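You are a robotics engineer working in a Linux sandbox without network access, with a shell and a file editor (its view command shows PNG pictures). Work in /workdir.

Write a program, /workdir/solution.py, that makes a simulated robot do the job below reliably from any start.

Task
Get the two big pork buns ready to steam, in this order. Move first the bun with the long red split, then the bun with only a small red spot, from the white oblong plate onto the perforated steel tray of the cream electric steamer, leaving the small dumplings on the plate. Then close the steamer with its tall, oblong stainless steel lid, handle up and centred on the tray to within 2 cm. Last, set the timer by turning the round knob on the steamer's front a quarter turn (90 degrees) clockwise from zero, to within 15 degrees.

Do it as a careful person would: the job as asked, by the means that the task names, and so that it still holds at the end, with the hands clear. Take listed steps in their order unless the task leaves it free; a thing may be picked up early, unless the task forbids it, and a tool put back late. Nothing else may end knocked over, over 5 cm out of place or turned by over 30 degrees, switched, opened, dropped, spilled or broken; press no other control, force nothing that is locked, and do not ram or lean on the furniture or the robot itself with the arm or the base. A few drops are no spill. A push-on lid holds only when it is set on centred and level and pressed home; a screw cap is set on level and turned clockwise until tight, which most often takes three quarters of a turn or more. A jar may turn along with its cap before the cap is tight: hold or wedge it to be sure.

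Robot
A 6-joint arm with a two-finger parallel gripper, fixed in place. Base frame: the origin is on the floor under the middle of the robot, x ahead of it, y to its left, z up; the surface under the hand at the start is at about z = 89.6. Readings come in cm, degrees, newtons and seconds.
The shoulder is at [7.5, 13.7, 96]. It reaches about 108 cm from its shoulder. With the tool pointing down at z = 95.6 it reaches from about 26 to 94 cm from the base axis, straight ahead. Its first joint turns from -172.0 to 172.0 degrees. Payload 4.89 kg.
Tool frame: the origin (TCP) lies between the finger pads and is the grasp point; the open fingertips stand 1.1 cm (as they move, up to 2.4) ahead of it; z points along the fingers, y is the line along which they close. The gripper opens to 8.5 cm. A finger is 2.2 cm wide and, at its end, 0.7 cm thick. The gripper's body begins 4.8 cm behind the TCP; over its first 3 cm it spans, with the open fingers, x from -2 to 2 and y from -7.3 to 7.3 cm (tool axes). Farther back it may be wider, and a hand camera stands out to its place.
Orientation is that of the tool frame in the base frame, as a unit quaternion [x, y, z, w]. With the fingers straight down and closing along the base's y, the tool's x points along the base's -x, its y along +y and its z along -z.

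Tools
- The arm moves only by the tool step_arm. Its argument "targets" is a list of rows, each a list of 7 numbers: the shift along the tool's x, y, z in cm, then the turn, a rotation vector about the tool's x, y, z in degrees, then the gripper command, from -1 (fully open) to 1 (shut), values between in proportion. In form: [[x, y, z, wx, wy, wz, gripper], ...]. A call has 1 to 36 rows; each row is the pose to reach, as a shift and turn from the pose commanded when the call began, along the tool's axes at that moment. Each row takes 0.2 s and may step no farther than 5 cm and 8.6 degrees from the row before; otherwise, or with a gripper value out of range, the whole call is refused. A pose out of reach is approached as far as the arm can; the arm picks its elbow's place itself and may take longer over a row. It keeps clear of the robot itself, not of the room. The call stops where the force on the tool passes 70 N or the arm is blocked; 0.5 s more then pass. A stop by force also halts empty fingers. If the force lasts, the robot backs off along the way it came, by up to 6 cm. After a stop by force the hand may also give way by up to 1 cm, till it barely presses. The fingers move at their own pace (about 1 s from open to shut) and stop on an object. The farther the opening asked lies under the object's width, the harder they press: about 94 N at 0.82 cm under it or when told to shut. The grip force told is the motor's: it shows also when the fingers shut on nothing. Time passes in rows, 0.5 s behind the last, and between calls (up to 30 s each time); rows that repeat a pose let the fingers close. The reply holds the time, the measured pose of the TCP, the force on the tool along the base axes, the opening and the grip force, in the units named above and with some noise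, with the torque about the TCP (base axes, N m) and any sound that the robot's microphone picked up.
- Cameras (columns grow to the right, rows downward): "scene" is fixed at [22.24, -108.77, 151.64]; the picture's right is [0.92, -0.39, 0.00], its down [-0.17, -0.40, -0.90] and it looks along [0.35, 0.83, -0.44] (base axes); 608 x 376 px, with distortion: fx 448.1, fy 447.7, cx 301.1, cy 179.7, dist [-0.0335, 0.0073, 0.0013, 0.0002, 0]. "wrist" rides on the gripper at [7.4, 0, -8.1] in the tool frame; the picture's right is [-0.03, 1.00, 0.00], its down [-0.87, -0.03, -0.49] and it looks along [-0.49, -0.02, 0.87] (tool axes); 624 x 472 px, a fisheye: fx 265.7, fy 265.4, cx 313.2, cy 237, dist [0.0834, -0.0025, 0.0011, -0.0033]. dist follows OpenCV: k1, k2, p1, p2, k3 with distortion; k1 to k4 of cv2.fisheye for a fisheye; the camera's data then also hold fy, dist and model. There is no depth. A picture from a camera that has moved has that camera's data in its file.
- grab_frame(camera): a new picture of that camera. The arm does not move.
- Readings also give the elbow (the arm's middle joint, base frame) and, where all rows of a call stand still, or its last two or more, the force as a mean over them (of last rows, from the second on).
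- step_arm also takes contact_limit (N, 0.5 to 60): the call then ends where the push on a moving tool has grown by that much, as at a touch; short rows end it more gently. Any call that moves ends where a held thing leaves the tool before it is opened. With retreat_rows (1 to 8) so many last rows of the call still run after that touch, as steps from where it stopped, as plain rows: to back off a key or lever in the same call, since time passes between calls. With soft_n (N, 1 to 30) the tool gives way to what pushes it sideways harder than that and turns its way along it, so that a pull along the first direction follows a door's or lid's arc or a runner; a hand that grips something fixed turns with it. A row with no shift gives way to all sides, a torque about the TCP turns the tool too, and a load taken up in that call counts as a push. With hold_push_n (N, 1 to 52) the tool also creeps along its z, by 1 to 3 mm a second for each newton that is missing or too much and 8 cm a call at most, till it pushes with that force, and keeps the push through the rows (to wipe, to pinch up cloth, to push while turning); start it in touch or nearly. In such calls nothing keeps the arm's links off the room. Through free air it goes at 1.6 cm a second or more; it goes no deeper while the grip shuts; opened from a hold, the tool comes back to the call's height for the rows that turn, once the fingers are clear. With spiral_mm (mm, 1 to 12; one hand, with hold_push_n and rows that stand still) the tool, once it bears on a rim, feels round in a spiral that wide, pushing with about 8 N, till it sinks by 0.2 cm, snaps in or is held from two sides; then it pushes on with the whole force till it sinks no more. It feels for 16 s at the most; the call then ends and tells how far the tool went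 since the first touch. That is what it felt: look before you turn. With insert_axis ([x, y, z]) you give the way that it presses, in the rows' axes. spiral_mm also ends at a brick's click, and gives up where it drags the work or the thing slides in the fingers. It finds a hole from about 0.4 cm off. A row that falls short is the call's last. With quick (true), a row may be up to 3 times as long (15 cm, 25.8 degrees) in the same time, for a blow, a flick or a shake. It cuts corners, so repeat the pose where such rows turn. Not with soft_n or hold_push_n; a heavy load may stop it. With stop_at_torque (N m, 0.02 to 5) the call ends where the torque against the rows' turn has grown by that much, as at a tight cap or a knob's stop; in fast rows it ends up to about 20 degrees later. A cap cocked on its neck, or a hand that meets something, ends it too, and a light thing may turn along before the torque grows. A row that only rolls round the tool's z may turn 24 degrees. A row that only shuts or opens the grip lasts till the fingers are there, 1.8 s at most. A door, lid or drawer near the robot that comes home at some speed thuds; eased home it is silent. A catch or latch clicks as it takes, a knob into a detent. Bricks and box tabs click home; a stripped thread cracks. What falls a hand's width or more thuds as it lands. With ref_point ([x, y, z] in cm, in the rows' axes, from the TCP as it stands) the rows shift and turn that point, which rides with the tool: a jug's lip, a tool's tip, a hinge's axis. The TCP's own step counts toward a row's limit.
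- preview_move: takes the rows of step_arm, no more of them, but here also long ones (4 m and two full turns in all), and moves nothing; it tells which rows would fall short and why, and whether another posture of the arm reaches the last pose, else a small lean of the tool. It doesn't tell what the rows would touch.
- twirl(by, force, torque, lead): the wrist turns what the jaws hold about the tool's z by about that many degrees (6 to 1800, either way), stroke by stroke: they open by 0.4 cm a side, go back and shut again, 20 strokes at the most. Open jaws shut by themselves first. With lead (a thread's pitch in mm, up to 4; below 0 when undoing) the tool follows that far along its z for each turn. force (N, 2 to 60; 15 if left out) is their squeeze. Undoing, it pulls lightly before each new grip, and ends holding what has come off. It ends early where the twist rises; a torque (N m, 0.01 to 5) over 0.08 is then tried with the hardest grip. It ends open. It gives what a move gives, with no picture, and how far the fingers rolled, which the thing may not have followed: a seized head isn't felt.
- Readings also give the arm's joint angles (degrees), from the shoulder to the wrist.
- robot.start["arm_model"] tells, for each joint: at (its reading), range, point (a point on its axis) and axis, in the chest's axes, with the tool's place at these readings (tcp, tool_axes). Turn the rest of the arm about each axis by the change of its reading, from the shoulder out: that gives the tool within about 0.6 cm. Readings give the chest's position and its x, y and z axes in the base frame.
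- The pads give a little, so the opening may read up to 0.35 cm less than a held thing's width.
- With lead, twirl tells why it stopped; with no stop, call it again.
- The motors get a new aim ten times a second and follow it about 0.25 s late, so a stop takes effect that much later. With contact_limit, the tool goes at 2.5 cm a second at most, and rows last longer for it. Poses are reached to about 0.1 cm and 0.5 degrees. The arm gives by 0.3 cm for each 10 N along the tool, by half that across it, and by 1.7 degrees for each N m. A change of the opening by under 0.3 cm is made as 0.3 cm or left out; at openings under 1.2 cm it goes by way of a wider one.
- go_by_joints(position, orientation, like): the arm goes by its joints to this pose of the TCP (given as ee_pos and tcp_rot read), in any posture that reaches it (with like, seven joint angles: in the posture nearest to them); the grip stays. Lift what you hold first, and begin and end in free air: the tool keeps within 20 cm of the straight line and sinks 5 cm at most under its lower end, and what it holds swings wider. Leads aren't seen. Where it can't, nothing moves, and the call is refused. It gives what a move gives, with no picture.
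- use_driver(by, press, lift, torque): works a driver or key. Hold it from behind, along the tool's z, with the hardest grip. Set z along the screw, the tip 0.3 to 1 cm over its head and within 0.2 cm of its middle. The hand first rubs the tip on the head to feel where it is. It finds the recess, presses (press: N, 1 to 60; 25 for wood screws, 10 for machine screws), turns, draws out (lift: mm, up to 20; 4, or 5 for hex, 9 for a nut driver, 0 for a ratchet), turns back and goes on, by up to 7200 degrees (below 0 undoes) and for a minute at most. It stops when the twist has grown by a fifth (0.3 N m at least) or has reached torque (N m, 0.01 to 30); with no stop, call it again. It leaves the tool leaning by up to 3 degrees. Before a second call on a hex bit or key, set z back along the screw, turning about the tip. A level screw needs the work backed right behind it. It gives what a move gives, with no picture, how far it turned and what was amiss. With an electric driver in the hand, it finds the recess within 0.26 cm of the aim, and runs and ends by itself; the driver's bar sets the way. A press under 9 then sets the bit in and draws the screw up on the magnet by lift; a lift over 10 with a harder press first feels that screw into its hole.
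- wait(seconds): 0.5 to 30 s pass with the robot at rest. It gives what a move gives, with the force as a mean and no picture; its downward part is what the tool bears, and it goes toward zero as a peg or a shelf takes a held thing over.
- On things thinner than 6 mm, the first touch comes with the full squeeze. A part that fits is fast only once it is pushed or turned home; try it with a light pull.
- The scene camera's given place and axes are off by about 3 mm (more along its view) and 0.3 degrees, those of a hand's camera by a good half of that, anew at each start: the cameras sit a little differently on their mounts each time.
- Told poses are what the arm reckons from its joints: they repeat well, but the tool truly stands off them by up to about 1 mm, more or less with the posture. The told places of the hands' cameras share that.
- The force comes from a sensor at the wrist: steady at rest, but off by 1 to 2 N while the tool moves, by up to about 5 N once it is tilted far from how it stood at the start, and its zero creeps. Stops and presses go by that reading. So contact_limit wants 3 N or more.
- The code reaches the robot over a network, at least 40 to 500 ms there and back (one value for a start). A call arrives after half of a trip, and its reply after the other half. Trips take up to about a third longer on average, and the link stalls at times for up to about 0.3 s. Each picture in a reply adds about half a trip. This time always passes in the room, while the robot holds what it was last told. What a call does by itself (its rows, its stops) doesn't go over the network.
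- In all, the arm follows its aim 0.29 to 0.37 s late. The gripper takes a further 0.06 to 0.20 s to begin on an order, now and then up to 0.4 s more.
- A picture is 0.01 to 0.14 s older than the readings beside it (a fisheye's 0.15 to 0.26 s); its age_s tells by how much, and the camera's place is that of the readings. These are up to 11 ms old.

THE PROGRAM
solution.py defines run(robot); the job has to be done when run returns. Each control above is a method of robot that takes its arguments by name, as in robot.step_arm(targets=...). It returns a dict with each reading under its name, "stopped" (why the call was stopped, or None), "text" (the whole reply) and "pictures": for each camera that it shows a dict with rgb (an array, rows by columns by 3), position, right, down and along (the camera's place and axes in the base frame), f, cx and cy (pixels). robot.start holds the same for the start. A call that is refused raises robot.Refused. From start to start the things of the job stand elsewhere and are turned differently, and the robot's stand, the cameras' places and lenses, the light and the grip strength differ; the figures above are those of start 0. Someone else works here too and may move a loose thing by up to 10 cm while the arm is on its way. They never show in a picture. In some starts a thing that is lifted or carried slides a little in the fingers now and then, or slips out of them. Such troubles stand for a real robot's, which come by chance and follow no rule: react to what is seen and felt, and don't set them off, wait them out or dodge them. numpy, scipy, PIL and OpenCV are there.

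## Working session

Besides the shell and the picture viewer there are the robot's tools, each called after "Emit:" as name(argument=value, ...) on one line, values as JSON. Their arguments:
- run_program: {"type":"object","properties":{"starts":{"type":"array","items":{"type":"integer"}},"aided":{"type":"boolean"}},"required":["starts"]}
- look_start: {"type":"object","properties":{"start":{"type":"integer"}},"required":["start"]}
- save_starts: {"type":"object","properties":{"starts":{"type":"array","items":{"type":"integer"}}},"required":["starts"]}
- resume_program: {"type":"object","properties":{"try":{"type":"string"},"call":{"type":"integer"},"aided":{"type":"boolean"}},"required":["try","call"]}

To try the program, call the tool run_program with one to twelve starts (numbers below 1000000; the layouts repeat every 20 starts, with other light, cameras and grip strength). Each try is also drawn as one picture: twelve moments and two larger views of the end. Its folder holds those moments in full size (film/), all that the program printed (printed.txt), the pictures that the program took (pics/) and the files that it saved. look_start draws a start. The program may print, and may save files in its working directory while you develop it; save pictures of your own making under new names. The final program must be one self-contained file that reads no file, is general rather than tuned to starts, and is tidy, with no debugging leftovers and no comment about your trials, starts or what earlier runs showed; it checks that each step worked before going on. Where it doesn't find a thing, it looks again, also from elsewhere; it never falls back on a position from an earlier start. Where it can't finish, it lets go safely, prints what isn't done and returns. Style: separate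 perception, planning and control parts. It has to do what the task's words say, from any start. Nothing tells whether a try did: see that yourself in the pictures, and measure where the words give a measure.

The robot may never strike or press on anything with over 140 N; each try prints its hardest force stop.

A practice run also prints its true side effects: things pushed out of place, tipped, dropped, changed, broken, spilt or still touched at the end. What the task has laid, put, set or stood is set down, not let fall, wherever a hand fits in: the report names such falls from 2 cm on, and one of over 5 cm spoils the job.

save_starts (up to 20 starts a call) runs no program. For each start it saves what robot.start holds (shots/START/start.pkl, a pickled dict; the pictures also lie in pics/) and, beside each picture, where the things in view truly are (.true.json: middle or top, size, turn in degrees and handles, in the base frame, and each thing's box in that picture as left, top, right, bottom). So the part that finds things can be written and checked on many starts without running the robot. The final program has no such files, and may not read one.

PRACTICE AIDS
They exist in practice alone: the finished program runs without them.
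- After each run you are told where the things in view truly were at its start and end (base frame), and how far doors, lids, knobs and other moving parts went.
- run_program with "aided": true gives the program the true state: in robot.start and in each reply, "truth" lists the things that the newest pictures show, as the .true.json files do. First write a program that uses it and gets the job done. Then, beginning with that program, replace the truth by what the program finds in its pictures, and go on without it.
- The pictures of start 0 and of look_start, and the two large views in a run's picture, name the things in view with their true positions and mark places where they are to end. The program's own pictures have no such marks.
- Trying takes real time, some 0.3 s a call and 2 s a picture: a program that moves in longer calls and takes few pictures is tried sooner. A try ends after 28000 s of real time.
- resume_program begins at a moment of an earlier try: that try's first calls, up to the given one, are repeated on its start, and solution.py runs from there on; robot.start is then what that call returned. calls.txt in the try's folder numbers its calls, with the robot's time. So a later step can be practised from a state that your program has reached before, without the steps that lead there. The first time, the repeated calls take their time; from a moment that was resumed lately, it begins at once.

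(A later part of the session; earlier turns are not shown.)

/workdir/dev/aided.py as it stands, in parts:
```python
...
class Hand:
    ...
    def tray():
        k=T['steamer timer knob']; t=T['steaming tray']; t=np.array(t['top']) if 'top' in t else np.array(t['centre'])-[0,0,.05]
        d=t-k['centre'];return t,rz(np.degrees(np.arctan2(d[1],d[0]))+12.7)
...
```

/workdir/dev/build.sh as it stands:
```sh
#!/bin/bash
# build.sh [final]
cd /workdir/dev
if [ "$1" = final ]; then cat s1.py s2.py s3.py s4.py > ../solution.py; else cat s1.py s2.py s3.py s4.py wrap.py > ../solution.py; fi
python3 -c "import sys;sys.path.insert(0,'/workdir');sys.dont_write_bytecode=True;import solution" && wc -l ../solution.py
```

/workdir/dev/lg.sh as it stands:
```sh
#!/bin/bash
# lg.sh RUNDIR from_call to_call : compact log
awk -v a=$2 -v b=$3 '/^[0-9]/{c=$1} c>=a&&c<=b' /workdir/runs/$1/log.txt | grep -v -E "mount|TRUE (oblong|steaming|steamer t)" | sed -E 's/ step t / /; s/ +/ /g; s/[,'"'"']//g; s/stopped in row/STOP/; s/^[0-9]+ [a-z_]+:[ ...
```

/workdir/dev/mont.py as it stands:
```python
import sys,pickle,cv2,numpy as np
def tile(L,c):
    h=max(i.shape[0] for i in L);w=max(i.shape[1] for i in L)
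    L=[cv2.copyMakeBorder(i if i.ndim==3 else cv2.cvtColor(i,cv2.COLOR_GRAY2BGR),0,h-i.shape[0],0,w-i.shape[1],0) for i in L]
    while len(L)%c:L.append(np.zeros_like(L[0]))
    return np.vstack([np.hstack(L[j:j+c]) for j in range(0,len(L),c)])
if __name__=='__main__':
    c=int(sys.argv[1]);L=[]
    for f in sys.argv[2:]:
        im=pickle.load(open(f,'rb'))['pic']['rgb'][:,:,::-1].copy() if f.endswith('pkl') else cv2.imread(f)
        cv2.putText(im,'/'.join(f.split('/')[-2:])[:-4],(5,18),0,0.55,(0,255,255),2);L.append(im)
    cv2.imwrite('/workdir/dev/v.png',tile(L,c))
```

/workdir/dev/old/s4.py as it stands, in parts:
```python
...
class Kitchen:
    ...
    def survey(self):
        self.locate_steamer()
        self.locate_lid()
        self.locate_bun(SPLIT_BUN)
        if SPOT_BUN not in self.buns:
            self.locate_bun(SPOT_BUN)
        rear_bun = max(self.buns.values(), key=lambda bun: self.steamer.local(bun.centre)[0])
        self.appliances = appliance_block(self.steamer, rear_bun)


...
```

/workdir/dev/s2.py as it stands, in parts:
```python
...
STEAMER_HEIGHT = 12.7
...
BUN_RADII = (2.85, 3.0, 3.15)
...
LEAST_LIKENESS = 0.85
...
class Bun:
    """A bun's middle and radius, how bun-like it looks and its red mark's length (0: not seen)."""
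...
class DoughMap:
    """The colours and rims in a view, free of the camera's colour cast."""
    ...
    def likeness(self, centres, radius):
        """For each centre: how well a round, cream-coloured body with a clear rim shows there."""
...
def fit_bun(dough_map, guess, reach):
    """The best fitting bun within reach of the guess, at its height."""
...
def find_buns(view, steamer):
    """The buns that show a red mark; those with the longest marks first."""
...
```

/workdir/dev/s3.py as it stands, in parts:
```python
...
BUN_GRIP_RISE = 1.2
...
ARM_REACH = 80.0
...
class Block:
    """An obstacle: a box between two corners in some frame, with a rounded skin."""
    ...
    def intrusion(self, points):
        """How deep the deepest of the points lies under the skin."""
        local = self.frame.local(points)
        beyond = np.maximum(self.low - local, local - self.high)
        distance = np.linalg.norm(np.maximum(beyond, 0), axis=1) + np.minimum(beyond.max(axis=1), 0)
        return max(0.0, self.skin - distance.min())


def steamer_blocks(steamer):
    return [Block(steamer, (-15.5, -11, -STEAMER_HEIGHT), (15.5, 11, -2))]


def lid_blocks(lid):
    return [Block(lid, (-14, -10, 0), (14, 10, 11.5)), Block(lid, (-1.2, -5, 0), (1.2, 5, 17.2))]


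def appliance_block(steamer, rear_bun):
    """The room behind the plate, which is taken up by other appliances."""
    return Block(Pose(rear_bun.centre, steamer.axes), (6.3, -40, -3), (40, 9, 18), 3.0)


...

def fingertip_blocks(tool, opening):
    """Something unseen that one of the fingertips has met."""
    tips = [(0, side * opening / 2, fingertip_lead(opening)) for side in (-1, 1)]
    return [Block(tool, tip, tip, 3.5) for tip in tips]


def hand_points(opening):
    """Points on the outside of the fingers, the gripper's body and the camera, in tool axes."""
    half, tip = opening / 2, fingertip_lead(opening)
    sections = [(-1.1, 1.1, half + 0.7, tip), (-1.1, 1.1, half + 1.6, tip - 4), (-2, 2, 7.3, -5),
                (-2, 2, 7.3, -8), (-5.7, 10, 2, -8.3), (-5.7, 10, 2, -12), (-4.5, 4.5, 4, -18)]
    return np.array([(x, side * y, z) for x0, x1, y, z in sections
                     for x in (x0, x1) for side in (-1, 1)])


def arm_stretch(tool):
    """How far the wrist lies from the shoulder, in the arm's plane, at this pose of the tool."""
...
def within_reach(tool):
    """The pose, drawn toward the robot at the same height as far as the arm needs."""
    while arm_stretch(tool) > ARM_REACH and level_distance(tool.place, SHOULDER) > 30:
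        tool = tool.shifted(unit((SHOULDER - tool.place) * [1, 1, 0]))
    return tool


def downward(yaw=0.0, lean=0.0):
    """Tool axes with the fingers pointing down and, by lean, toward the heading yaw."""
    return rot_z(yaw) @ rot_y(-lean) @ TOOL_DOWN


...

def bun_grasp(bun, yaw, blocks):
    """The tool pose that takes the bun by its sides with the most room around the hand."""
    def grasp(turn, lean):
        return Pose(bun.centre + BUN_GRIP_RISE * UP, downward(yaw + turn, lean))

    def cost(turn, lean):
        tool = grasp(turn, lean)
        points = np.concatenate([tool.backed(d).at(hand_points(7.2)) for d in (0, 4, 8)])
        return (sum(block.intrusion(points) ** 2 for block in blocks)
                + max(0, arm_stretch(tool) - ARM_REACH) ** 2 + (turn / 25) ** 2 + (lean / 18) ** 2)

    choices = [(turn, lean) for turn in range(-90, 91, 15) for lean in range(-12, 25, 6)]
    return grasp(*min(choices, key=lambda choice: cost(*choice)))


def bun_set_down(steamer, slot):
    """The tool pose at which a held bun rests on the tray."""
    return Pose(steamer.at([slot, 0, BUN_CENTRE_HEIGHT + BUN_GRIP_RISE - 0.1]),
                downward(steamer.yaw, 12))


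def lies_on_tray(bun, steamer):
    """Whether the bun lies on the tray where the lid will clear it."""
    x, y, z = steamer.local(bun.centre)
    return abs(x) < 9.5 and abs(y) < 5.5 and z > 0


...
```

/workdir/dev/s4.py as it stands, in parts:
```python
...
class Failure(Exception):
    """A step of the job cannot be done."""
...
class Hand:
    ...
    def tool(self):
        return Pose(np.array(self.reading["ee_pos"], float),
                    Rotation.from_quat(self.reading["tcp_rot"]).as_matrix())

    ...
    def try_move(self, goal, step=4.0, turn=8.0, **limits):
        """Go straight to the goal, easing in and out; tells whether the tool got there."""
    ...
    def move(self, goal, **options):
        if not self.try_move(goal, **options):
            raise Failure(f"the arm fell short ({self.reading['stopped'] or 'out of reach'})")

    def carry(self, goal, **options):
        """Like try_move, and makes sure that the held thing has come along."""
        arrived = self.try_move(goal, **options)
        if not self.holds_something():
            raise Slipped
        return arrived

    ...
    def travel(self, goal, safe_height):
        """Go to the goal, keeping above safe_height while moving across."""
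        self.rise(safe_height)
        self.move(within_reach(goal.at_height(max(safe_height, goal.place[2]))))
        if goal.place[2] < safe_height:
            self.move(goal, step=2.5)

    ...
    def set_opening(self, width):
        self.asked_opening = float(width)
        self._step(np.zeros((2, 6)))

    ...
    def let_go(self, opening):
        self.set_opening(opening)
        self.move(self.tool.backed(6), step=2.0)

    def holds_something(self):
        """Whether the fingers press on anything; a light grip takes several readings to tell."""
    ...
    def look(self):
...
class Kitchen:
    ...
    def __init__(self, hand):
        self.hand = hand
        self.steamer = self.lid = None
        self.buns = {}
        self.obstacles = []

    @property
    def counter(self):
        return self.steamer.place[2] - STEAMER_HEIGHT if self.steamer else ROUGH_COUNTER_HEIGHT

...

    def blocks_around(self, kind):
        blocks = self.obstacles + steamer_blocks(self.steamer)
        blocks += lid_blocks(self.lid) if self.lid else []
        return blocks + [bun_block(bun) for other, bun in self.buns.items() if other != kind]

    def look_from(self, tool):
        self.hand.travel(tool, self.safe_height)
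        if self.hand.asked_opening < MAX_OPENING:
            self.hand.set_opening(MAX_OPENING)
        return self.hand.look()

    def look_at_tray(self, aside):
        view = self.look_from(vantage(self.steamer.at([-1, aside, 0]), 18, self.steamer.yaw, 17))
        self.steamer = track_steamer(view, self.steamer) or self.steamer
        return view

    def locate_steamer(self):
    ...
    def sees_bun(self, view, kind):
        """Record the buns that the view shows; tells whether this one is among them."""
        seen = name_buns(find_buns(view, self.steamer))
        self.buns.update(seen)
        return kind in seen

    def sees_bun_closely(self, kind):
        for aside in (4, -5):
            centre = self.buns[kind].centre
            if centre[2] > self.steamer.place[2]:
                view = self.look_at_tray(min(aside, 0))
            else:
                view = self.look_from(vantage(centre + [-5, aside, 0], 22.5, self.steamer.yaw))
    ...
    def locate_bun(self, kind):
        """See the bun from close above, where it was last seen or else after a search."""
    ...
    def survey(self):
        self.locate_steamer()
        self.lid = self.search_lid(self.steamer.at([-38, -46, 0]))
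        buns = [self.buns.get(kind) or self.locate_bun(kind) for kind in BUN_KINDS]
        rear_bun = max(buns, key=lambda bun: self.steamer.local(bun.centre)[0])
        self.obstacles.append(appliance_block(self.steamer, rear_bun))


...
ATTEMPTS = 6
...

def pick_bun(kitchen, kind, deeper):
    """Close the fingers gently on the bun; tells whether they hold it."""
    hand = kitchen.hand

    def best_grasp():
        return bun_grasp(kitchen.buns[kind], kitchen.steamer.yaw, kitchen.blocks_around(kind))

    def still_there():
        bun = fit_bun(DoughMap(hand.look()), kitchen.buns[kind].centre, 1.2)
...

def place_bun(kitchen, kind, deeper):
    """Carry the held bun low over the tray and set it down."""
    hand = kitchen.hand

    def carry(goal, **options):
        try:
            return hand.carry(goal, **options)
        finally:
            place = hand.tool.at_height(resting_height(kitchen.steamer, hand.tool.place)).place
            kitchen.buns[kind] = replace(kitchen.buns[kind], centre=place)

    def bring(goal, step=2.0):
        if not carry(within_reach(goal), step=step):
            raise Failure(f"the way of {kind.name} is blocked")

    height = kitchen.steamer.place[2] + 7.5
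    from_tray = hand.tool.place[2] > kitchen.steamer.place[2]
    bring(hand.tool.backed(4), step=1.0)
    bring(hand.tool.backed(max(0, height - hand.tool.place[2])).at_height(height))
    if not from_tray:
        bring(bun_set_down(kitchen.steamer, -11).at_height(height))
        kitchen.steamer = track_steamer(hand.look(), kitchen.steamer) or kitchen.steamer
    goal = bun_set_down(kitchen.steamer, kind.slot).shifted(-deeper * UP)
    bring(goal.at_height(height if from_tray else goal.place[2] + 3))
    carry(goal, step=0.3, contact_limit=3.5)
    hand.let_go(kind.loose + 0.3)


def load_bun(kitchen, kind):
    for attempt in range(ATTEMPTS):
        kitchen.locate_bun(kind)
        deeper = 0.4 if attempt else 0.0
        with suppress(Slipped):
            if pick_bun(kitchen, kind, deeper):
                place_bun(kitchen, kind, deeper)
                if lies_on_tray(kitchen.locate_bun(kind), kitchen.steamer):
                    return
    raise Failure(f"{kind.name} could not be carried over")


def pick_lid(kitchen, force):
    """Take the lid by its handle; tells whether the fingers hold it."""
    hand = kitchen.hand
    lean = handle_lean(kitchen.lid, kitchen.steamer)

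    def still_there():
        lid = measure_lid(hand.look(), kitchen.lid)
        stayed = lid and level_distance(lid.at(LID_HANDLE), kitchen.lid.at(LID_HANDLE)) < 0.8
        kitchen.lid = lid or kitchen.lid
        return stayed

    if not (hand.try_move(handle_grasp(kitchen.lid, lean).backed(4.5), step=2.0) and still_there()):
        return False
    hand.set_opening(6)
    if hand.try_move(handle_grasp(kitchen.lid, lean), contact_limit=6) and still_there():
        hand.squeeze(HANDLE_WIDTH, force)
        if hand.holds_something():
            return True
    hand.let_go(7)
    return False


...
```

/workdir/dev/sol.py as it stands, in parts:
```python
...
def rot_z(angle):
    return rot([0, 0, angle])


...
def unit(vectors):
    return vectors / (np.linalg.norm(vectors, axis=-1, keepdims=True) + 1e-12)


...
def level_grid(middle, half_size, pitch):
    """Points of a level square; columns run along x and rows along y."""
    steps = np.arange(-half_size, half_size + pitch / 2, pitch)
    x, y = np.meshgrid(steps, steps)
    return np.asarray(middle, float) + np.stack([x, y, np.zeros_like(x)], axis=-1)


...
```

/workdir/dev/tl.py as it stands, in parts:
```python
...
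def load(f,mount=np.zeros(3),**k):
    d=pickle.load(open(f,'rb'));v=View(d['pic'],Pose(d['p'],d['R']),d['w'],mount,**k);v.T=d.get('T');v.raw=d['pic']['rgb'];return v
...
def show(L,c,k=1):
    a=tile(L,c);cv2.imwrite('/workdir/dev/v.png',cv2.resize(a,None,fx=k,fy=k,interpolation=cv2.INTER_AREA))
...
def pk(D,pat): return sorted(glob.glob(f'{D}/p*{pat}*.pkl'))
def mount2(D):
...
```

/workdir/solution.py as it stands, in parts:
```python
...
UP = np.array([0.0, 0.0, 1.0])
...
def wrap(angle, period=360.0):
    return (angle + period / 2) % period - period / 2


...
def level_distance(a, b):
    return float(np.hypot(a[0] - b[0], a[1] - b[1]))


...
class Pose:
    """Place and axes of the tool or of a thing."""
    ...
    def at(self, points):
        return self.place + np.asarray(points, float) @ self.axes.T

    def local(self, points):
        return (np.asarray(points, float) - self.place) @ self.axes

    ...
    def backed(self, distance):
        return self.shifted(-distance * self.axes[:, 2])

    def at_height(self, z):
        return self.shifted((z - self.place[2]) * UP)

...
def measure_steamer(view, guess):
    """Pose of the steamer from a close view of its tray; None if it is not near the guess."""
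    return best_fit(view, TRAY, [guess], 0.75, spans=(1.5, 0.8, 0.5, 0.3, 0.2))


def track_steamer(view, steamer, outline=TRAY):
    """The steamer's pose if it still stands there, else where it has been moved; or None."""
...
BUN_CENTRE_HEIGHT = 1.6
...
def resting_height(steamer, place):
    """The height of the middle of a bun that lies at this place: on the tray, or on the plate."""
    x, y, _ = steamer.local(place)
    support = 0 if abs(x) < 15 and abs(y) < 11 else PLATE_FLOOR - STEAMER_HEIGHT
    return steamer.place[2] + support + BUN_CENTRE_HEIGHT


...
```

View /workdir/dev/v.png

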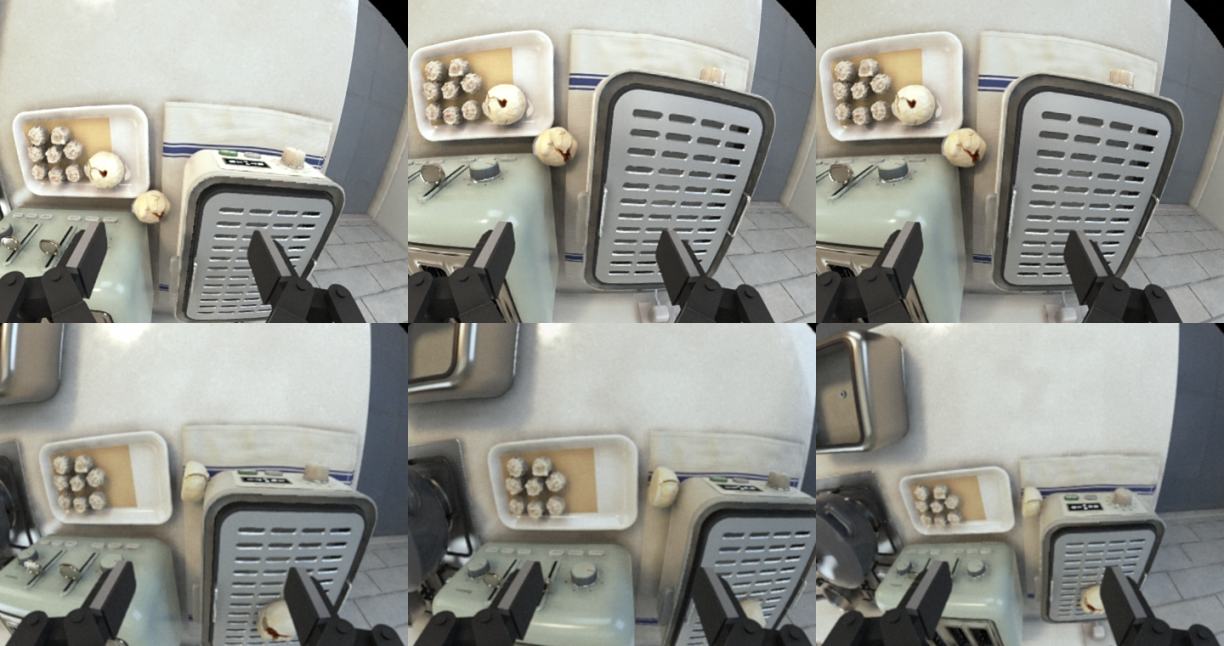

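```bash
cd /workdir/dev && python3 - <<'E'
def sub(s,a,b):
    assert s.count(a)==1,(s.count(a),a)
    return s.replace(a,b)
s=open('s3.py').read()
s=sub(s,'''def bun_set_down(steamer, slot):
    """The tool pose at which a held bun rests on the tray."""
    return Pose(steamer.at([slot, 0, BUN_CENTRE_HEIGHT + BUN_GRIP_RISE - 0.1]),
                downward(steamer.yaw, 12))
''','''def bun_over(steamer, x, y, height):
    """The tool pose that holds a bun this high over the tray's level, in the steamer's frame."""
    return Pose(steamer.at([x, y, height + BUN_CENTRE_HEIGHT + BUN_GRIP_RISE]),
                downward(steamer.yaw, 12))


def bun_way(tool, steamer):
    """Tool poses that lift a bun and bring it round to the steamer's front, over open counter."""
    front = bun_over(steamer, -21, 0, 4.0)
    rise = front.place[2] - tool.place[2]
    if rise < 6:
        return [tool.backed(4)]
    return [tool.backed(4), tool.backed(rise).at_height(front.place[2]),
            bun_over(steamer, -21, steamer.local(tool.place)[1], 4.0), front]
''')
open('s3.py','w').write(s)
s=open('s4.py').read()
i=s.index('def place_bun(');j=s.index('def load_bun(')
s=s[:i]+'''def place_bun(kitchen, kind, deeper):
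    """Carry the held bun low over the tray and set it down."""
    hand = kitchen.hand

    def bring(goal):
        if not hand.carry(within_reach(goal), step=2.0):
            raise Failure(f"the way of {kind.name} is blocked")

    try:
        for waypoint in bun_way(hand.tool, kitchen.steamer):
            bring(waypoint)
        kitchen.steamer = track_steamer(hand.look(), kitchen.steamer) or kitchen.steamer
        bring(bun_over(kitchen.steamer, kind.slot, 0, 3.5))
        hand.carry(bun_over(kitchen.steamer, kind.slot, 0, -0.1 - deeper), step=0.3, contact_limit=3.5)
    finally:
        below = hand.tool.at_height(resting_height(kitchen.steamer, hand.tool.place))
        kitchen.buns[kind] = replace(kitchen.buns[kind], centre=below.place)
    hand.let_go(kind.loose + 0.3)


'''+s[j:]
s=sub(s,'''        self.steamer = track_steamer(view, self.steamer) or self.steamer
        return view''','''        steamer = track_steamer(view, self.steamer)
        self.steamer = (steamer and measure_steamer(view, steamer)) or self.steamer
        return view''')
open('s4.py','w').write(s)
s=open('inject.py').read()
i=s.index('SCEN =');j=s.index('_run2')
s=s[:i]+'''SCEN = {(69.5,-22.8): ((2,.7),(4,1.)), (71.6,-27.8): ((4,.25),(2,.4)), (76.5,-25.2): ((3,.45),(2,1.)), (68.8,-21.4): ((8,.9),None),
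        (66.0,-32.1): ((10,.3),None), (67.6,-23.8): ((10,.17),None)}
'''+s[j:]
s+='''
def set_timer(k): pass
_cl = close_lid
def close_lid(k):
    if _S[1]: _cl(k)
    else: k.hand.move(Pose(np.array([45., 25, 135]), downward(60)))
'''
open('inject.py','w').write(s)
E
./build.sh; cat inject.py >> ../solution.py
```

```text
1289 ../solution.py
```

Emit:
run_program(starts=[40,44,45,46,47,49], aided=true)

```text
start 40: the program ran to its end; ended at 265 s after 174 calls; force stops 0; side effects: none; picture: runs/013_start40/film.png
truly, at the start (base frame, cm): split pork bun middle [69.5, -22.8, 91.8]; steaming tray top [84.1, 1.1, 102.3], turned 93.0 degrees; round pork bun middle [75.4, -22.6, 91.7]; stainless steel steamer lid middle [46.7, -57.7, 98.2], turned 13.0 degrees; steamer timer knob middle [68.0, 3.8, 96.9], turned to 0.0 degrees (shut 0.0, open 270.0)
truly, at the end (base frame, cm): split pork bun middle [86.7, 1.1, 103.9]; round pork bun middle [79.1, 0.8, 103.7]; stainless steel steamer lid middle [83.9, 1.2, 109.9], turned 93.0 degrees; steamer timer knob middle [68.0, 3.8, 96.9], turned to 0.0 degrees (shut 0.0, open 270.0); steaming tray middle [84.1, 1.1, 102.3], turned 93.0 degrees; food steamer middle [84.0, 1.1, 95.8], turned -87.0 degrees; keep-warm button middle [69.1, -1.4, 95.0], slid to -0.0 (shut 0.0, open 0.2); start button middle [69.3, -4.9, 95.0], slid to -0.0 (shut 0.0, open 0.2); left browning dial middle [82.0, -22.0, 100.3], turned to 48.0 degrees (shut 0.0, open 240.0); blue-striped tea towel middle [86.8, 1.8, 89.7], its own corners [[61.9, 14.5, 89.6], [62.1, 13.9, 89.8], [109.9, 17.4, 89.7], [109.8, 17.6, 89.6]], 51% lying open; left toaster lever middle [93.1, -23.9, 101.4], slid to -0.0 (shut 0.0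, open 6.4); left reheat button middle [82.5, -20.9, 94.7], slid to -0.0 (shut 0.0, open 0.2); toaster middle [96.4, -28.6, 99.2], turned -83.0 degrees; steamer cord middle [106.0, 5.3, 90.5]; steamer plug middle [114.2, 10.0, 97.3], turned -86.0 degrees; right toaster lever middle [94.3, -33.9, 101.4], slid to -0.0 (shut 0.0, open 6.4)
truly, parts that move: steamer timer knob turns from 0 (shut) to 270 (open) degrees: 0 at the start, 0 to 0 on the way, 0 at the end; start button slides from 0 (shut) to 2 (open) mm: -0 at the start, -0 to -0 on the way, -0 at the end; keep-warm button slides from 0 (shut) to 2 (open) mm: -0 at the start, -0 to -0 on the way, -0 at the end; left browning dial turns from 0 (shut) to 240 (open) degrees: 48 at the start, 48 to 48 on the way, 48 at the end; left reheat button slides from 0 (shut) to 2 (open) mm: -0 at the start, -0 to -0 on the way, -0 at the end; left toaster lever slides from 0 (shut) to 64 (open) mm: -0 at the start, -0 to -0 on the way, -0 at the end; left frozen button slides from 0 (shut) to 2 (open) mm: -0 at the start, -0 to -0 on the way, -0 at the end; left stop button slides from 0 (shut) to 2 (open) mm: -0 at the start, -0 to -0 on the way, -0 at the end
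scenario [(2, 0.7), (4, 1.0)]
Done: move the bun with the long split onto the tray
Done: move the bun with the small spot onto the tray
Done: close the steamer
Done: set the timer

start 44: the program ran to its end; ended at 315 s after 177 calls; force stops 0; side effects: none; picture: runs/013_start44/film.png
truly, at the start (base frame, cm): split pork bun middle [71.6, -27.8, 92.2]; steaming tray top [86.1, -3.9, 102.7], turned 93.0 degrees; round pork bun middle [77.4, -27.6, 92.1]; stainless steel steamer lid middle [46.9, -46.5, 98.5], turned -3.0 degrees; steamer timer knob middle [70.0, -1.2, 97.3], turned to 0.0 degrees (shut 0.0, open 270.0)
truly, at the end (base frame, cm): steaming tray top [86.1, -3.9, 102.6], turned 93.0 degrees; round pork bun middle [81.2, -4.2, 104.1]; stainless steel steamer lid middle [86.0, -3.9, 110.2], turned 93.0 degrees; steamer timer knob middle [70.0, -1.1, 97.2], turned to 0.0 degrees (shut 0.0, open 270.0); steaming tray middle [86.1, -3.9, 102.7], turned 93.0 degrees; food steamer middle [86.0, -3.9, 96.2], turned -87.0 degrees; keep-warm button middle [71.1, -6.3, 95.4], slid to -0.0 (shut 0.0, open 0.2); start button middle [71.3, -9.8, 95.4], slid to -0.0 (shut 0.0, open 0.2); left browning dial middle [84.1, -27.0, 100.7], turned to 48.0 degrees (shut 0.0, open 240.0); blue-striped tea towel middle [88.8, -3.2, 90.0], its own corners [[63.9, 9.5, 90.0], [64.1, 9.0, 90.2], [112.0, 12.3, 90.1], [111.9, 12.5, 90.0]], 51% lying open; left toaster lever middle [95.2, -28.9, 101.8], slid to -0.0 (shut 0.0, open 6.4); left reheat button middle [84.5, -25.9, 95.1], slid to -0.0 (shut 0.0, open 0.2); left frozen button middle [84.9, -29.1, 95.1], slid to -0.0 (shut 0.0, open 0.2); left stop button middle [85.2, -32.3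, 95.1], slid to -0.0 (shut 0.0, open 0.2); toaster middle [98.5, -33.6, 99.6], turned -84.0 degrees; steamer plug middle [116.3, 4.9, 97.7], turned -86.0 degrees
truly, parts that move: steamer timer knob turns from 0 (shut) to 270 (open) degrees: 0 at the start, 0 to 0 on the way, 0 at the end; keep-warm button slides from 0 (shut) to 2 (open) mm: -0 at the start, -0 to -0 on the way, -0 at the end; start button slides from 0 (shut) to 2 (open) mm: -0 at the start, -0 to -0 on the way, -0 at the end; left browning dial turns from 0 (shut) to 240 (open) degrees: 48 at the start, 48 to 48 on the way, 48 at the end; left reheat button slides from 0 (shut) to 2 (open) mm: -0 at the start, -0 to -0 on the way, -0 at the end; left toaster lever slides from 0 (shut) to 64 (open) mm: -0 at the start, -0 to -0 on the way, -0 at the end; left frozen button slides from 0 (shut) to 2 (open) mm: -0 at the start, -0 to -0 on the way, -0 at the end; left stop button slides from 0 (shut) to 2 (open) mm: -0 at the start, -0 to -0 on the way, -0 at the end
scenario [(4, 0.25), (2, 0.4)]
Done: move the bun with the long split onto the tray
Done: move the bun with the small spot onto the tray
Done: close the steamer
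Done: set the timer

start 45: the program ran to its end; ended at 201 s after 123 calls; force stops 0; side effects: none; picture: runs/013_start45/film.png
truly, at the start (base frame, cm): split pork bun middle [76.5, -25.2, 91.5]; steaming tray top [89.8, -0.6, 102.0], turned 96.0 degrees; round pork bun middle [82.3, -24.7, 91.4]; stainless steel steamer lid middle [56.5, -29.8, 97.8], turned 6.0 degrees; steamer timer knob middle [73.6, 1.3, 96.6], turned to 0.0 degrees (shut 0.0, open 270.0)
truly, at the end (base frame, cm): split pork bun middle [72.4, -15.4, 91.1]; steaming tray top [89.7, -0.6, 101.9], turned 96.0 degrees; round pork bun middle [82.3, -24.7, 91.4]; stainless steel steamer lid middle [56.5, -29.8, 97.8], turned 6.0 degrees; steamer timer knob middle [73.5, 1.4, 96.5], turned to 0.0 degrees (shut 0.0, open 270.0); left browning dial middle [88.9, -23.8, 100.0], turned to 48.0 degrees (shut 0.0, open 240.0); start button middle [75.3, -7.3, 94.7], slid to -0.0 (shut 0.0, open 0.2); keep-warm button middle [74.9, -3.8, 94.7], slid to -0.0 (shut 0.0, open 0.2); left reheat button middle [89.3, -22.7, 94.4], slid to -0.0 (shut 0.0, open 0.2); left frozen button middle [89.9, -25.9, 94.4], slid to -0.0 (shut 0.0, open 0.2); steaming tray middle [89.7, -0.6, 102.0], turned 96.0 degrees; shumai dumpling middle [79.6, -30.1, 91.0]; left stop button middle [90.4, -29.0, 94.4], slid to -0.0 (shut 0.0, open 0.2); oblong dumpling plate middle [80.4, -29.5, 90.4], turned -81.0 degrees; shumai dumpling middle [77.5, -32.5, 91.0]; shumai dumpling middle [83.5, -30.1, 90.8]
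truly, parts that move: steamer timer knob turns from 0 (shut) to 270 (open) degrees: 0 at the start, 0 to 0 on the way, 0 at the end; keep-warm button slides from 0 (shut) to 2 (open) mm: -0 at the start, -0 to -0 on the way, -0 at the end; start button slides from 0 (shut) to 2 (open) mm: -0 at the start, -0 to -0 on the way, -0 at the end; left browning dial turns from 0 (shut) to 240 (open) degrees: 48 at the start, 48 to 48 on the way, 48 at the end; left reheat button slides from 0 (shut) to 2 (open) mm: -0 at the start, -0 to -0 on the way, -0 at the end; left toaster lever slides from 0 (shut) to 64 (open) mm: -0 at the start, -0 to -0 on the way, -0 at the end; left frozen button slides from 0 (shut) to 2 (open) mm: -0 at the start, -0 to -0 on the way, -0 at the end; left stop button slides from 0 (shut) to 2 (open) mm: -0 at the start, -0 to -0 on the way, -0 at the end
scenario [(3, 0.45), (2, 1.0)]
Stopped: the bun with the long split could not be carried over. Not done: move the bun with the long split onto the tray; move the bun with the small spot onto the tray; close the steamer; set the timer.

start 46: the program ran to its end; ended at 162 s after 106 calls; force stops 0; side effects: none; picture: runs/013_start46/film.png
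truly, at the start (base frame, cm): split pork bun middle [68.8, -21.4, 93.1]; steaming tray top [82.4, 3.1, 103.5], turned 95.0 degrees; round pork bun middle [74.6, -20.9, 92.9]; stainless steel steamer lid middle [46.7, -58.4, 99.4], turned -5.0 degrees; steamer timer knob middle [66.2, 5.2, 98.1], turned to 0.0 degrees (shut 0.0, open 270.0)
truly, at the end (base frame, cm): split pork bun middle [84.9, 3.2, 105.1]; steaming tray top [82.4, 3.1, 103.5], turned 95.0 degrees; round pork bun middle [58.6, -19.0, 92.6]; stainless steel steamer lid middle [46.7, -58.4, 99.4], turned -5.0 degrees; steamer timer knob middle [66.2, 5.2, 98.1], turned to 0.0 degrees (shut 0.0, open 270.0); steaming tray middle [82.4, 3.1, 103.5], turned 95.0 degrees; left browning dial middle [81.2, -20.1, 101.6], turned to 48.0 degrees (shut 0.0, open 240.0); left toaster lever middle [92.4, -21.6, 102.6], slid to -0.0 (shut 0.0, open 6.4); left reheat button middle [81.6, -19.0, 96.0], slid to -0.0 (shut 0.0, open 0.2); start button middle [67.8, -3.4, 96.3], slid to -0.0 (shut 0.0, open 0.2); food steamer middle [82.3, 3.1, 97.0], turned -85.0 degrees; left frozen button middle [82.1, -22.2, 96.0], slid to -0.0 (shut 0.0, open 0.2); left stop button middle [82.6, -25.3, 96.0], slid to -0.0 (shut 0.0, open 0.2); toaster middle [95.9, -26.1, 100.4], turned -81.0 degrees; right toaster lever middle [93.9, -31.6, 102.6], slid to -0.0 (shut 0.0, open 6.4); right browning dial middle [83.7, -36.3, 101.6], turned to 48.0 degrees (shut 0.0, open 240.0)
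truly, parts that move: steamer timer knob turns from 0 (shut) to 270 (open) degrees: 0 at the start, 0 to 0 on the way, 0 at the end; start button slides from 0 (shut) to 2 (open) mm: -0 at the start, -0 to -0 on the way, -0 at the end; keep-warm button slides from 0 (shut) to 2 (open) mm: -0 at the start, -0 to -0 on the way, -0 at the end; left browning dial turns from 0 (shut) to 240 (open) degrees: 48 at the start, 48 to 48 on the way, 48 at the end; left reheat button slides from 0 (shut) to 2 (open) mm: -0 at the start, -0 to -0 on the way, -0 at the end; left frozen button slides from 0 (shut) to 2 (open) mm: -0 at the start, -0 to -0 on the way, -0 at the end; left toaster lever slides from 0 (shut) to 64 (open) mm: -0 at the start, -0 to -0 on the way, -0 at the end; left stop button slides from 0 (shut) to 2 (open) mm: -0 at the start, -0 to -0 on the way, -0 at the end
scenario [(8, 0.9), None]
Done: move the bun with the long split onto the tray
Stopped: the bun with the small spot was not found. Not done: move the bun with the small spot onto the tray; close the steamer; set the timer.

start 47: the program ran to its end; ended at 165 s after 109 calls; force stops 0; side effects: none; picture: runs/013_start47/film.png
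truly, at the start (base frame, cm): split pork bun middle [66.0, -32.1, 91.8]; steaming tray top [83.6, -10.4, 102.2], turned 85.0 degrees; round pork bun middle [71.8, -32.6, 91.7]; stainless steel steamer lid middle [42.6, -51.9, 98.1], turned 0.0 degrees; steamer timer knob middle [68.1, -5.5, 96.8], turned to 0.0 degrees (shut 0.0, open 270.0); start button middle [68.2, -14.2, 95.0], slid to -0.0 (shut 0.0, open 0.2)
truly, at the end (base frame, cm): split pork bun middle [86.4, -10.6, 103.8]; steaming tray top [83.6, -10.4, 102.2], turned 85.0 degrees; round pork bun middle [79.5, -9.9, 103.7]; stainless steel steamer lid middle [42.6, -51.9, 98.1], turned 0.0 degrees; steamer timer knob middle [68.1, -5.5, 96.8], turned to 0.0 degrees (shut 0.0, open 270.0)
truly, parts that move: steamer timer knob turns from 0 (shut) to 270 (open) degrees: 0 at the start, 0 to 0 on the way, 0 at the end; start button slides from 0 (shut) to 2 (open) mm: -0 at the start, -0 to -0 on the way, -0 at the end; left browning dial turns from 0 (shut) to 240 (open) degrees: 48 at the start, 48 to 48 on the way, 48 at the end; keep-warm button slides from 0 (shut) to 2 (open) mm: -0 at the start, -0 to -0 on the way, -0 at the end; left toaster lever slides from 0 (shut) to 64 (open) mm: -0 at the start, -0 to -0 on the way, -0 at the end; left reheat button slides from 0 (shut) to 2 (open) mm: -0 at the start, -0 to -0 on the way, -0 at the end; left frozen button slides from 0 (shut) to 2 (open) mm: -0 at the start, -0 to -0 on the way, -0 at the end; left stop button slides from 0 (shut) to 2 (open) mm: -0 at the start, -0 to -0 on the way, -0 at the end
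scenario [(10, 0.3), None]
Done: move the bun with the long split onto the tray
Done: move the bun with the small spot onto the tray
Done: close the steamer
Done: set the timer

start 49: the program ran to its end; ended at 179 s after 108 calls; force stops 0; side effects: none; picture: runs/013_start49/film.png
truly, at the start (base frame, cm): split pork bun middle [67.6, -23.8, 92.0]; steaming tray top [82.5, -0.1, 102.4], turned 92.0 degrees; round pork bun middle [73.4, -23.6, 91.9]; stainless steel steamer lid middle [44.8, -61.2, 98.3], turned 2.0 degrees; steamer timer knob middle [66.5, 2.9, 97.0], turned to 0.0 degrees (shut 0.0, open 270.0)
truly, at the end (base frame, cm): split pork bun middle [85.2, -0.2, 104.0]; steaming tray top [82.4, -0.1, 102.4], turned 92.0 degrees; round pork bun middle [78.3, -0.4, 103.9]; stainless steel steamer lid middle [44.8, -61.2, 98.3], turned 2.0 degrees; steamer timer knob middle [66.4, 3.0, 97.0], turned to 0.0 degrees (shut 0.0, open 270.0)
truly, parts that move: steamer timer knob turns from 0 (shut) to 270 (open) degrees: 0 at the start, 0 to 0 on the way, 0 at the end; start button slides from 0 (shut) to 2 (open) mm: -0 at the start, -0 to -0 on the way, -0 at the end; left browning dial turns from 0 (shut) to 240 (open) degrees: 48 at the start, 48 to 48 on the way, 48 at the end; left reheat button slides from 0 (shut) to 2 (open) mm: -0 at the start, -0 to -0 on the way, -0 at the end; left frozen button slides from 0 (shut) to 2 (open) mm: -0 at the start, -0 to -0 on the way, -0 at the end; left toaster lever slides from 0 (shut) to 64 (open) mm: -0 at the start, -0 to -0 on the way, -0 at the end; left stop button slides from 0 (shut) to 2 (open) mm: -0 at the start, -0 to -0 on the way, -0 at the end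; keep-warm button slides from 0 (shut) to 2 (open) mm: -0 at the start, -0 to -0 on the way, -0 at the end
scenario [(10, 0.17), None]
Done: move the bun with the long split onto the tray
Done: move the bun with the small spot onto the tray
Done: close the steamer
Done: set the timer
```

```bash
cd /workdir/dev; ./build.sh; ./lg.sh 013_start45 32 123 | grep -E "find_b|fit_bun|TRUE split|STOP|INJ" | cut -c1-82 | head -24; echo; ./lg.sh 013_start46 60 105 | grep -E "TRUE round|STOP|INJ" | cut -c1-100; python3 - <<'E'
from tl import *
L=[]
D='/workdir/runs/013_start45';F=pk(D,'');print([os.path.basename(f)[:9] for f in F[8:14]])
L+=[load(f).raw[60:440,80:560,::-1] for f in F[8:10]]
D='/workdir/runs/013_start46';F=pk(D,'');print([os.path.basename(f)[:9] for f in F[13:]])
L+=[load(F[i]).raw[0:380,80:560,::-1] for i in (13,)]
show(L,3,0.85)
E
```

```text
1289 ../solution.py
 INJECT drop
 TRUE split pork bun {centre: [72.5 -15.4 91.1]}
 find_buns [B([ 72.4 -15.47 91.61] r3.05 l1.59 m2.7) B([ 82.01 -24.74 91.61] r2.91
 fit_bun B([ 72.48 -15.59 91.61] r2.91 l1.57 m0.0) 
57 pick_bun 89.3 [ 72.55 -15.62 93.12] F [1.1 0.1 0.7] w 7.23 ff 0.3 STOP 10: the 
 find_buns [B([ 72.45 -15.48 91.61] r3.04 l1.58 m2.8) B([ 82.12 -24.84 91.61] r2.9
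 fit_bun B([ 72.45 -15.69 91.61] r2.99 l1.61 m0.0) 
72 pick_bun 115.5 [ 72.49 -15.68 93.15] F [0.9 -0.8 0.3] w 7.23 ff 0.5 STOP 10: th
 find_buns [B([ 72.45 -15.51 91.61] r3.04 l1.58 m2.9) B([ 82.06 -24.84 91.61] r2.9
 fit_bun B([ 72.49 -15.57 91.61] r2.94 l1.60 m0.0) 
87 pick_bun 141.2 [ 72.62 -15.59 93.11] F [0.4 0.2 0.2] w 7.23 ff 0.6 STOP 10: the
 find_buns [B([ 72.42 -15.51 91.61] r3.04 l1.59 m2.8) B([ 82.06 -24.81 91.61] r2.9
 fit_bun B([ 72.51 -15.63 91.61] r2.98 l1.61 m0.0) 
102 pick_bun 166.8 [ 72.53 -15.55 94.03] F [-1.1 -1.0 2.3] w 7.23 ff 0.1 STOP 7: t
 find_buns [B([ 72.45 -15.5 91.61] r3.04 l1.56 m2.8) B([ 82.04 -24.82 91.61] r2.97
112 pick_bun 185.8 [ 73.49 -16.39 98.8 ] F [-0.8 -0.9 0.0] w 8.51 ff 0.0 STOP 4: t

 INJECT drop
 TRUE round pork bun {centre: [58.6 -19.0 92.6]}
['p08_sees_', 'p09_still', 'p10_sees_', 'p11_still', 'p12_sees_', 'p13_still']
['p13_sees_', 'p14_sees_', 'p15_locat', 'p16_locat', 'p17_locat', 'p18_locat', 'p19_locat', 'p20_locat']
```

View /workdir/dev/v.png

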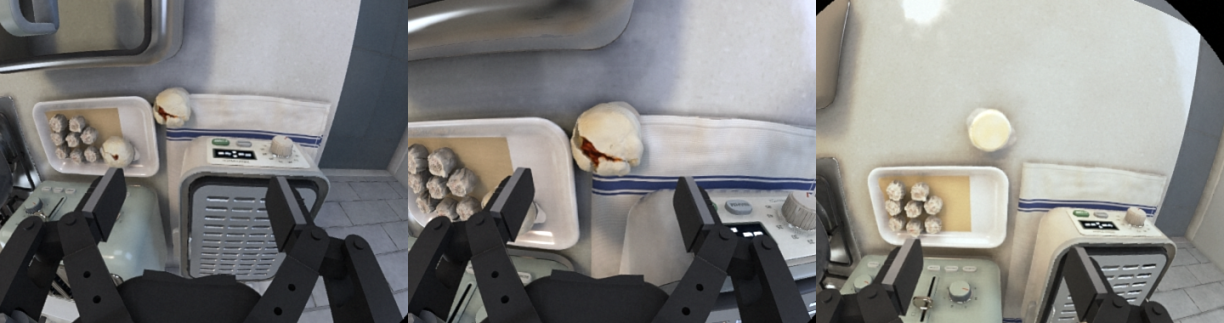

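```bash
cd /workdir/dev && python3 - <<'E'
def sub(s,a,b):
    assert s.count(a)==1,(s.count(a),a)
    return s.replace(a,b)
s=open('s2.py').read().rstrip('\n')
s+='''


def find_tumbled_bun(view, earlier, steamer, middle, others):
    """A bun near middle whose mark is hidden; or None.

    It is the most bun-like thing that the earlier view does not show, the other buns aside.
    """
    now, before = DoughMap(view), DoughMap(earlier)
    centres = level_grid(middle, 18, 0.6).reshape(-1, 3)
    centres[:, 2] = [resting_height(steamer, centre) for centre in centres]
    for other in others:
        off_sight = np.cross(unit(centres - view.place), other.centre - view.place)
        centres = centres[np.linalg.norm(off_sight, axis=1) > other.radius + 0.5]
    for _ in range(6):
        bun = fit_bun(now, centres[now.likeness(centres, BUN_RADII[1]).argmax()], 0.6)
        if bun.likeness > max(LEAST_LIKENESS, fit_bun(before, bun.centre, 1.5).likeness + 0.35):
            return bun
        centres = centres[np.linalg.norm(centres - bun.centre, axis=1) > 3]
    return None


'''
open('s2.py','w').write(s)
E
cat > t46.py <<'E'
from tl import *
import re,sol
n=0;bad=[]
for D in sorted(glob.glob('/workdir/runs/01[23]_*')):
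    m=mount2(D);l=[l for l in open(D+'/log.txt') if 'measure_steamer P' in l][0];q=re.search(r'P\(\[(.*?)\] y(\S+) ',l);st=Pose(np.array(q[1].split(),float),rot_z(float(q[2])))
    F=pk(D,'locate_bun');ref=load(F[0],m)
    for f in sorted(F[1:]+pk(D,'sees_bun')[2:4]+pk(D,'look_at_tray')[:1]):
        v=load(f,m);seen=find_buns(v,st)
        B={k:np.array(v.T[k]['centre']) for k in v.T if 'bun' in k}
        tumbled=D[-11:] in('013_start46','012_start51') and int(os.path.basename(f)[1:3])>=13
        others=[Bun(c,3,1) for k,c in B.items() if not(tumbled and 'round' in k)]
        b=find_tumbled_bun(v,ref,st,st.at([-20,-20,0]) if 'tray' not in f else st.place,others);n+=1
        if tumbled:print(D[-2:],os.path.basename(f)[:7],b and ((b.centre-B['round pork bun']).round(1),round(b.likeness,2),round(fit_bun(DoughMap(ref),b.centre,1.5).likeness,2)))
        elif b:bad.append((D[-2:],os.path.basename(f)[:9],st.local(b.centre).round(0)[:2].tolist(),round(b.likeness,2),round(fit_bun(DoughMap(ref),b.centre,1.5).likeness,2)))
print(n,len(bad));[print(b) for b in bad[:14]]
E
python3 t46.py
```

```text
51 p13_see None
51 p15_loc (array([ 0.4,  0.1, -0.5]), 1.49, 0.9)
51 p16_loc (array([ 0.4,  0.1, -0.5]), 1.66, 0.9)
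51 p17_loc None
51 p18_loc (array([ 0.6, -0.1, -0.5]), 1.34, 0.91)
51 p19_loc None
51 p20_loc None
46 p13_see (array([ 0.2, -0.1,  0.4]), 1.63, 0.13)
46 p15_loc (array([ 0. , -0. ,  0.4]), 1.58, 0.13)
46 p16_loc (array([-0. , -0.1,  0.4]), 1.59, 0.13)
46 p17_loc (array([ 0.2, -0.2,  0.4]), 1.46, 0.13)
46 p18_loc (array([-0.1, -0.2,  0.4]), 1.6, 0.13)
46 p19_loc (array([-0.2, -0.1,  0.4]), 1.52, 0.13)
46 p20_loc None
50 7
('45', 'p12_look_', [-1.0, -18.0], 0.92, 0.51)
('46', 'p08_sees_', [-10.0, -11.0], 1.19, 0.84)
('46', 'p09_sees_', [-9.0, -13.0], 1.21, 0.84)
('50', 'p09_look_', [-2.0, -18.0], 0.91, 0.45)
('44', 'p10_sees_', [-33.0, -31.0], 0.96, 0.48)
('45', 'p08_sees_', [-19.0, -6.0], 1.07, 0.71)
('45', 'p10_sees_', [-35.0, -27.0], 1.12, 0.75)
```

```bash
cd /workdir/dev && python3 - <<'E'
def sub(s,a,b):
    assert s.count(a)==1,(s.count(a),a)
    return s.replace(a,b)
s=open('s2.py').read()
s=sub(s,"max(LEAST_LIKENESS, fit_bun(before, bun.centre, 1.5).likeness + 0.35)","max(1.15, fit_bun(before, bun.centre, 1.5).likeness + 0.42)")
open('s2.py','w').write(s)
s=open('s3.py').read()
i=s.index('def fingertip_blocks(');j=s.index('def hand_points(')
s=s[:i]+s[j:]
i=s.index('def bun_grasp(');j=s.index('    choices = ')
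s=s[:i]+'''def bun_grasp(bun, yaw, blocks, failed_grasps):
    """The tool pose that takes the bun by its sides with the most room, unlike any that failed."""
    def grasp(turn, lean):
        return Pose(bun.centre + BUN_GRIP_RISE * UP, downward(yaw + turn, lean))

    def cost(turn, lean):
        tool = grasp(turn, lean)
        points = np.concatenate([tool.backed(d).at(hand_points(7.2)) for d in (0, 4, 8)])
        crowding = sum(block.intrusion(points) ** 2 for block in blocks)
        strain = max(0, arm_stretch(tool) - ARM_REACH) ** 2 + (turn / 25) ** 2 + (lean / 18) ** 2
        repeats = sum(level_distance(tool.place, failed.place) < 2
                      and abs(wrap(tool.yaw - failed.yaw, 180)) < 35 for failed in failed_grasps)
        return crowding + strain + 20 * repeats

'''+s[j:]
open('s3.py','w').write(s)
s=open('s4.py').read()
s=sub(s,'''        self.steamer = self.lid = None
        self.buns = {}
        self.obstacles = []
''','''        self.steamer = self.lid = self.appliances = self.first_bun_view = None
        self.buns = {}
        self.fallen_buns = set()
''')
i=s.index('    def blocks_around(');j=s.index('    def look_from(')
s=s[:i]+'''    def other_buns(self, kind):
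        return [bun for other, bun in self.buns.items() if other != kind]

    def blocks_around(self, kind):
        blocks = [steamer_block(self.steamer), self.appliances, *map(bun_block, self.other_buns(kind))]
        return blocks + (lid_blocks(self.lid) if self.lid else [])

'''+s[j:]
s=sub(s,'''        self.buns.update(seen)
        return kind in seen
''','''        self.buns.update(seen)
        self.first_bun_view = self.first_bun_view or view
        if kind in seen or kind not in self.fallen_buns:
            return kind in seen
        bun = find_tumbled_bun(view, self.first_bun_view, self.steamer, self.buns[kind].centre,
                               self.other_buns(kind))
        self.buns[kind] = bun or self.buns[kind]
        return bun is not None
''')
s=sub(s,"self.obstacles.append(appliance_block(self.steamer, rear_bun))","self.appliances = appliance_block(self.steamer, rear_bun)")
i=s.index('def pick_bun(');j=s.index('def place_bun(')
s=s[:i]+'''def pick_bun(kitchen, kind, grasp, deeper):
    """Close the fingers gently on the bun; tells whether they hold it."""
    hand = kitchen.hand

    def still_there():
        bun = fit_bun(DoughMap(hand.look()), kitchen.buns[kind].centre, 1.2)
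        if bun.likeness > LEAST_LIKENESS:
            kitchen.buns[kind] = bun
        return bun.likeness > LEAST_LIKENESS

    def reaches(goal, **options):
        return hand.try_move(goal, **options) or hand.tool.local(goal.place)[2] < 0.4 + deeper

    hand.travel(grasp.backed(12), kitchen.safe_height)
    if reaches(grasp.backed(5.5), contact_limit=6) and still_there():
        grasp = replace(grasp, place=kitchen.buns[kind].centre + (BUN_GRIP_RISE - deeper) * UP)
        hand.set_opening(kind.loose)
        if (reaches(grasp.backed(3), contact_limit=6)
                and reaches(grasp, step=0.35, contact_limit=3.5) and still_there()):
            hand.set_opening(kind.snug)
            if hand.holds_something():
                return True
    hand.let_go(kind.loose)
    return False


'''+s[j:]
i=s.index('def load_bun(');j=s.index('def pick_lid(')
s=s[:i]+'''def load_bun(kitchen, kind):
    """Move the bun onto the tray, taking it anew until it is set down and seen there."""
    failed_grasps = []
    for attempt in range(ATTEMPTS):
        bun = kitchen.locate_bun(kind)
        grasp = bun_grasp(bun, kitchen.steamer.yaw, kitchen.blocks_around(kind), failed_grasps)
        deeper = 0.4 if attempt else 0.0
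        if not pick_bun(kitchen, kind, grasp, deeper):
            failed_grasps.append(grasp)
            continue
        try:
            place_bun(kitchen, kind, deeper)
        except Slipped:
            kitchen.fallen_buns.add(kind)
            continue
        if lies_on_tray(kitchen.locate_bun(kind), kitchen.steamer):
            return
    raise Failure(f"{kind.name} could not be carried over")


'''+s[j:]
open('s4.py','w').write(s)
s=open('s3.py').read()
s=sub(s,'''def steamer_blocks(steamer):
    return [Block(steamer, (-15.5, -11, -STEAMER_HEIGHT), (15.5, 11, -2))]''','''def steamer_block(steamer):
    return Block(steamer, (-15.5, -11, -STEAMER_HEIGHT), (15.5, 11, -2))''')
open('s3.py','w').write(s)
E
./build.sh; cat inject.py >> ../solution.py
```

```text
1315 ../solution.py
```

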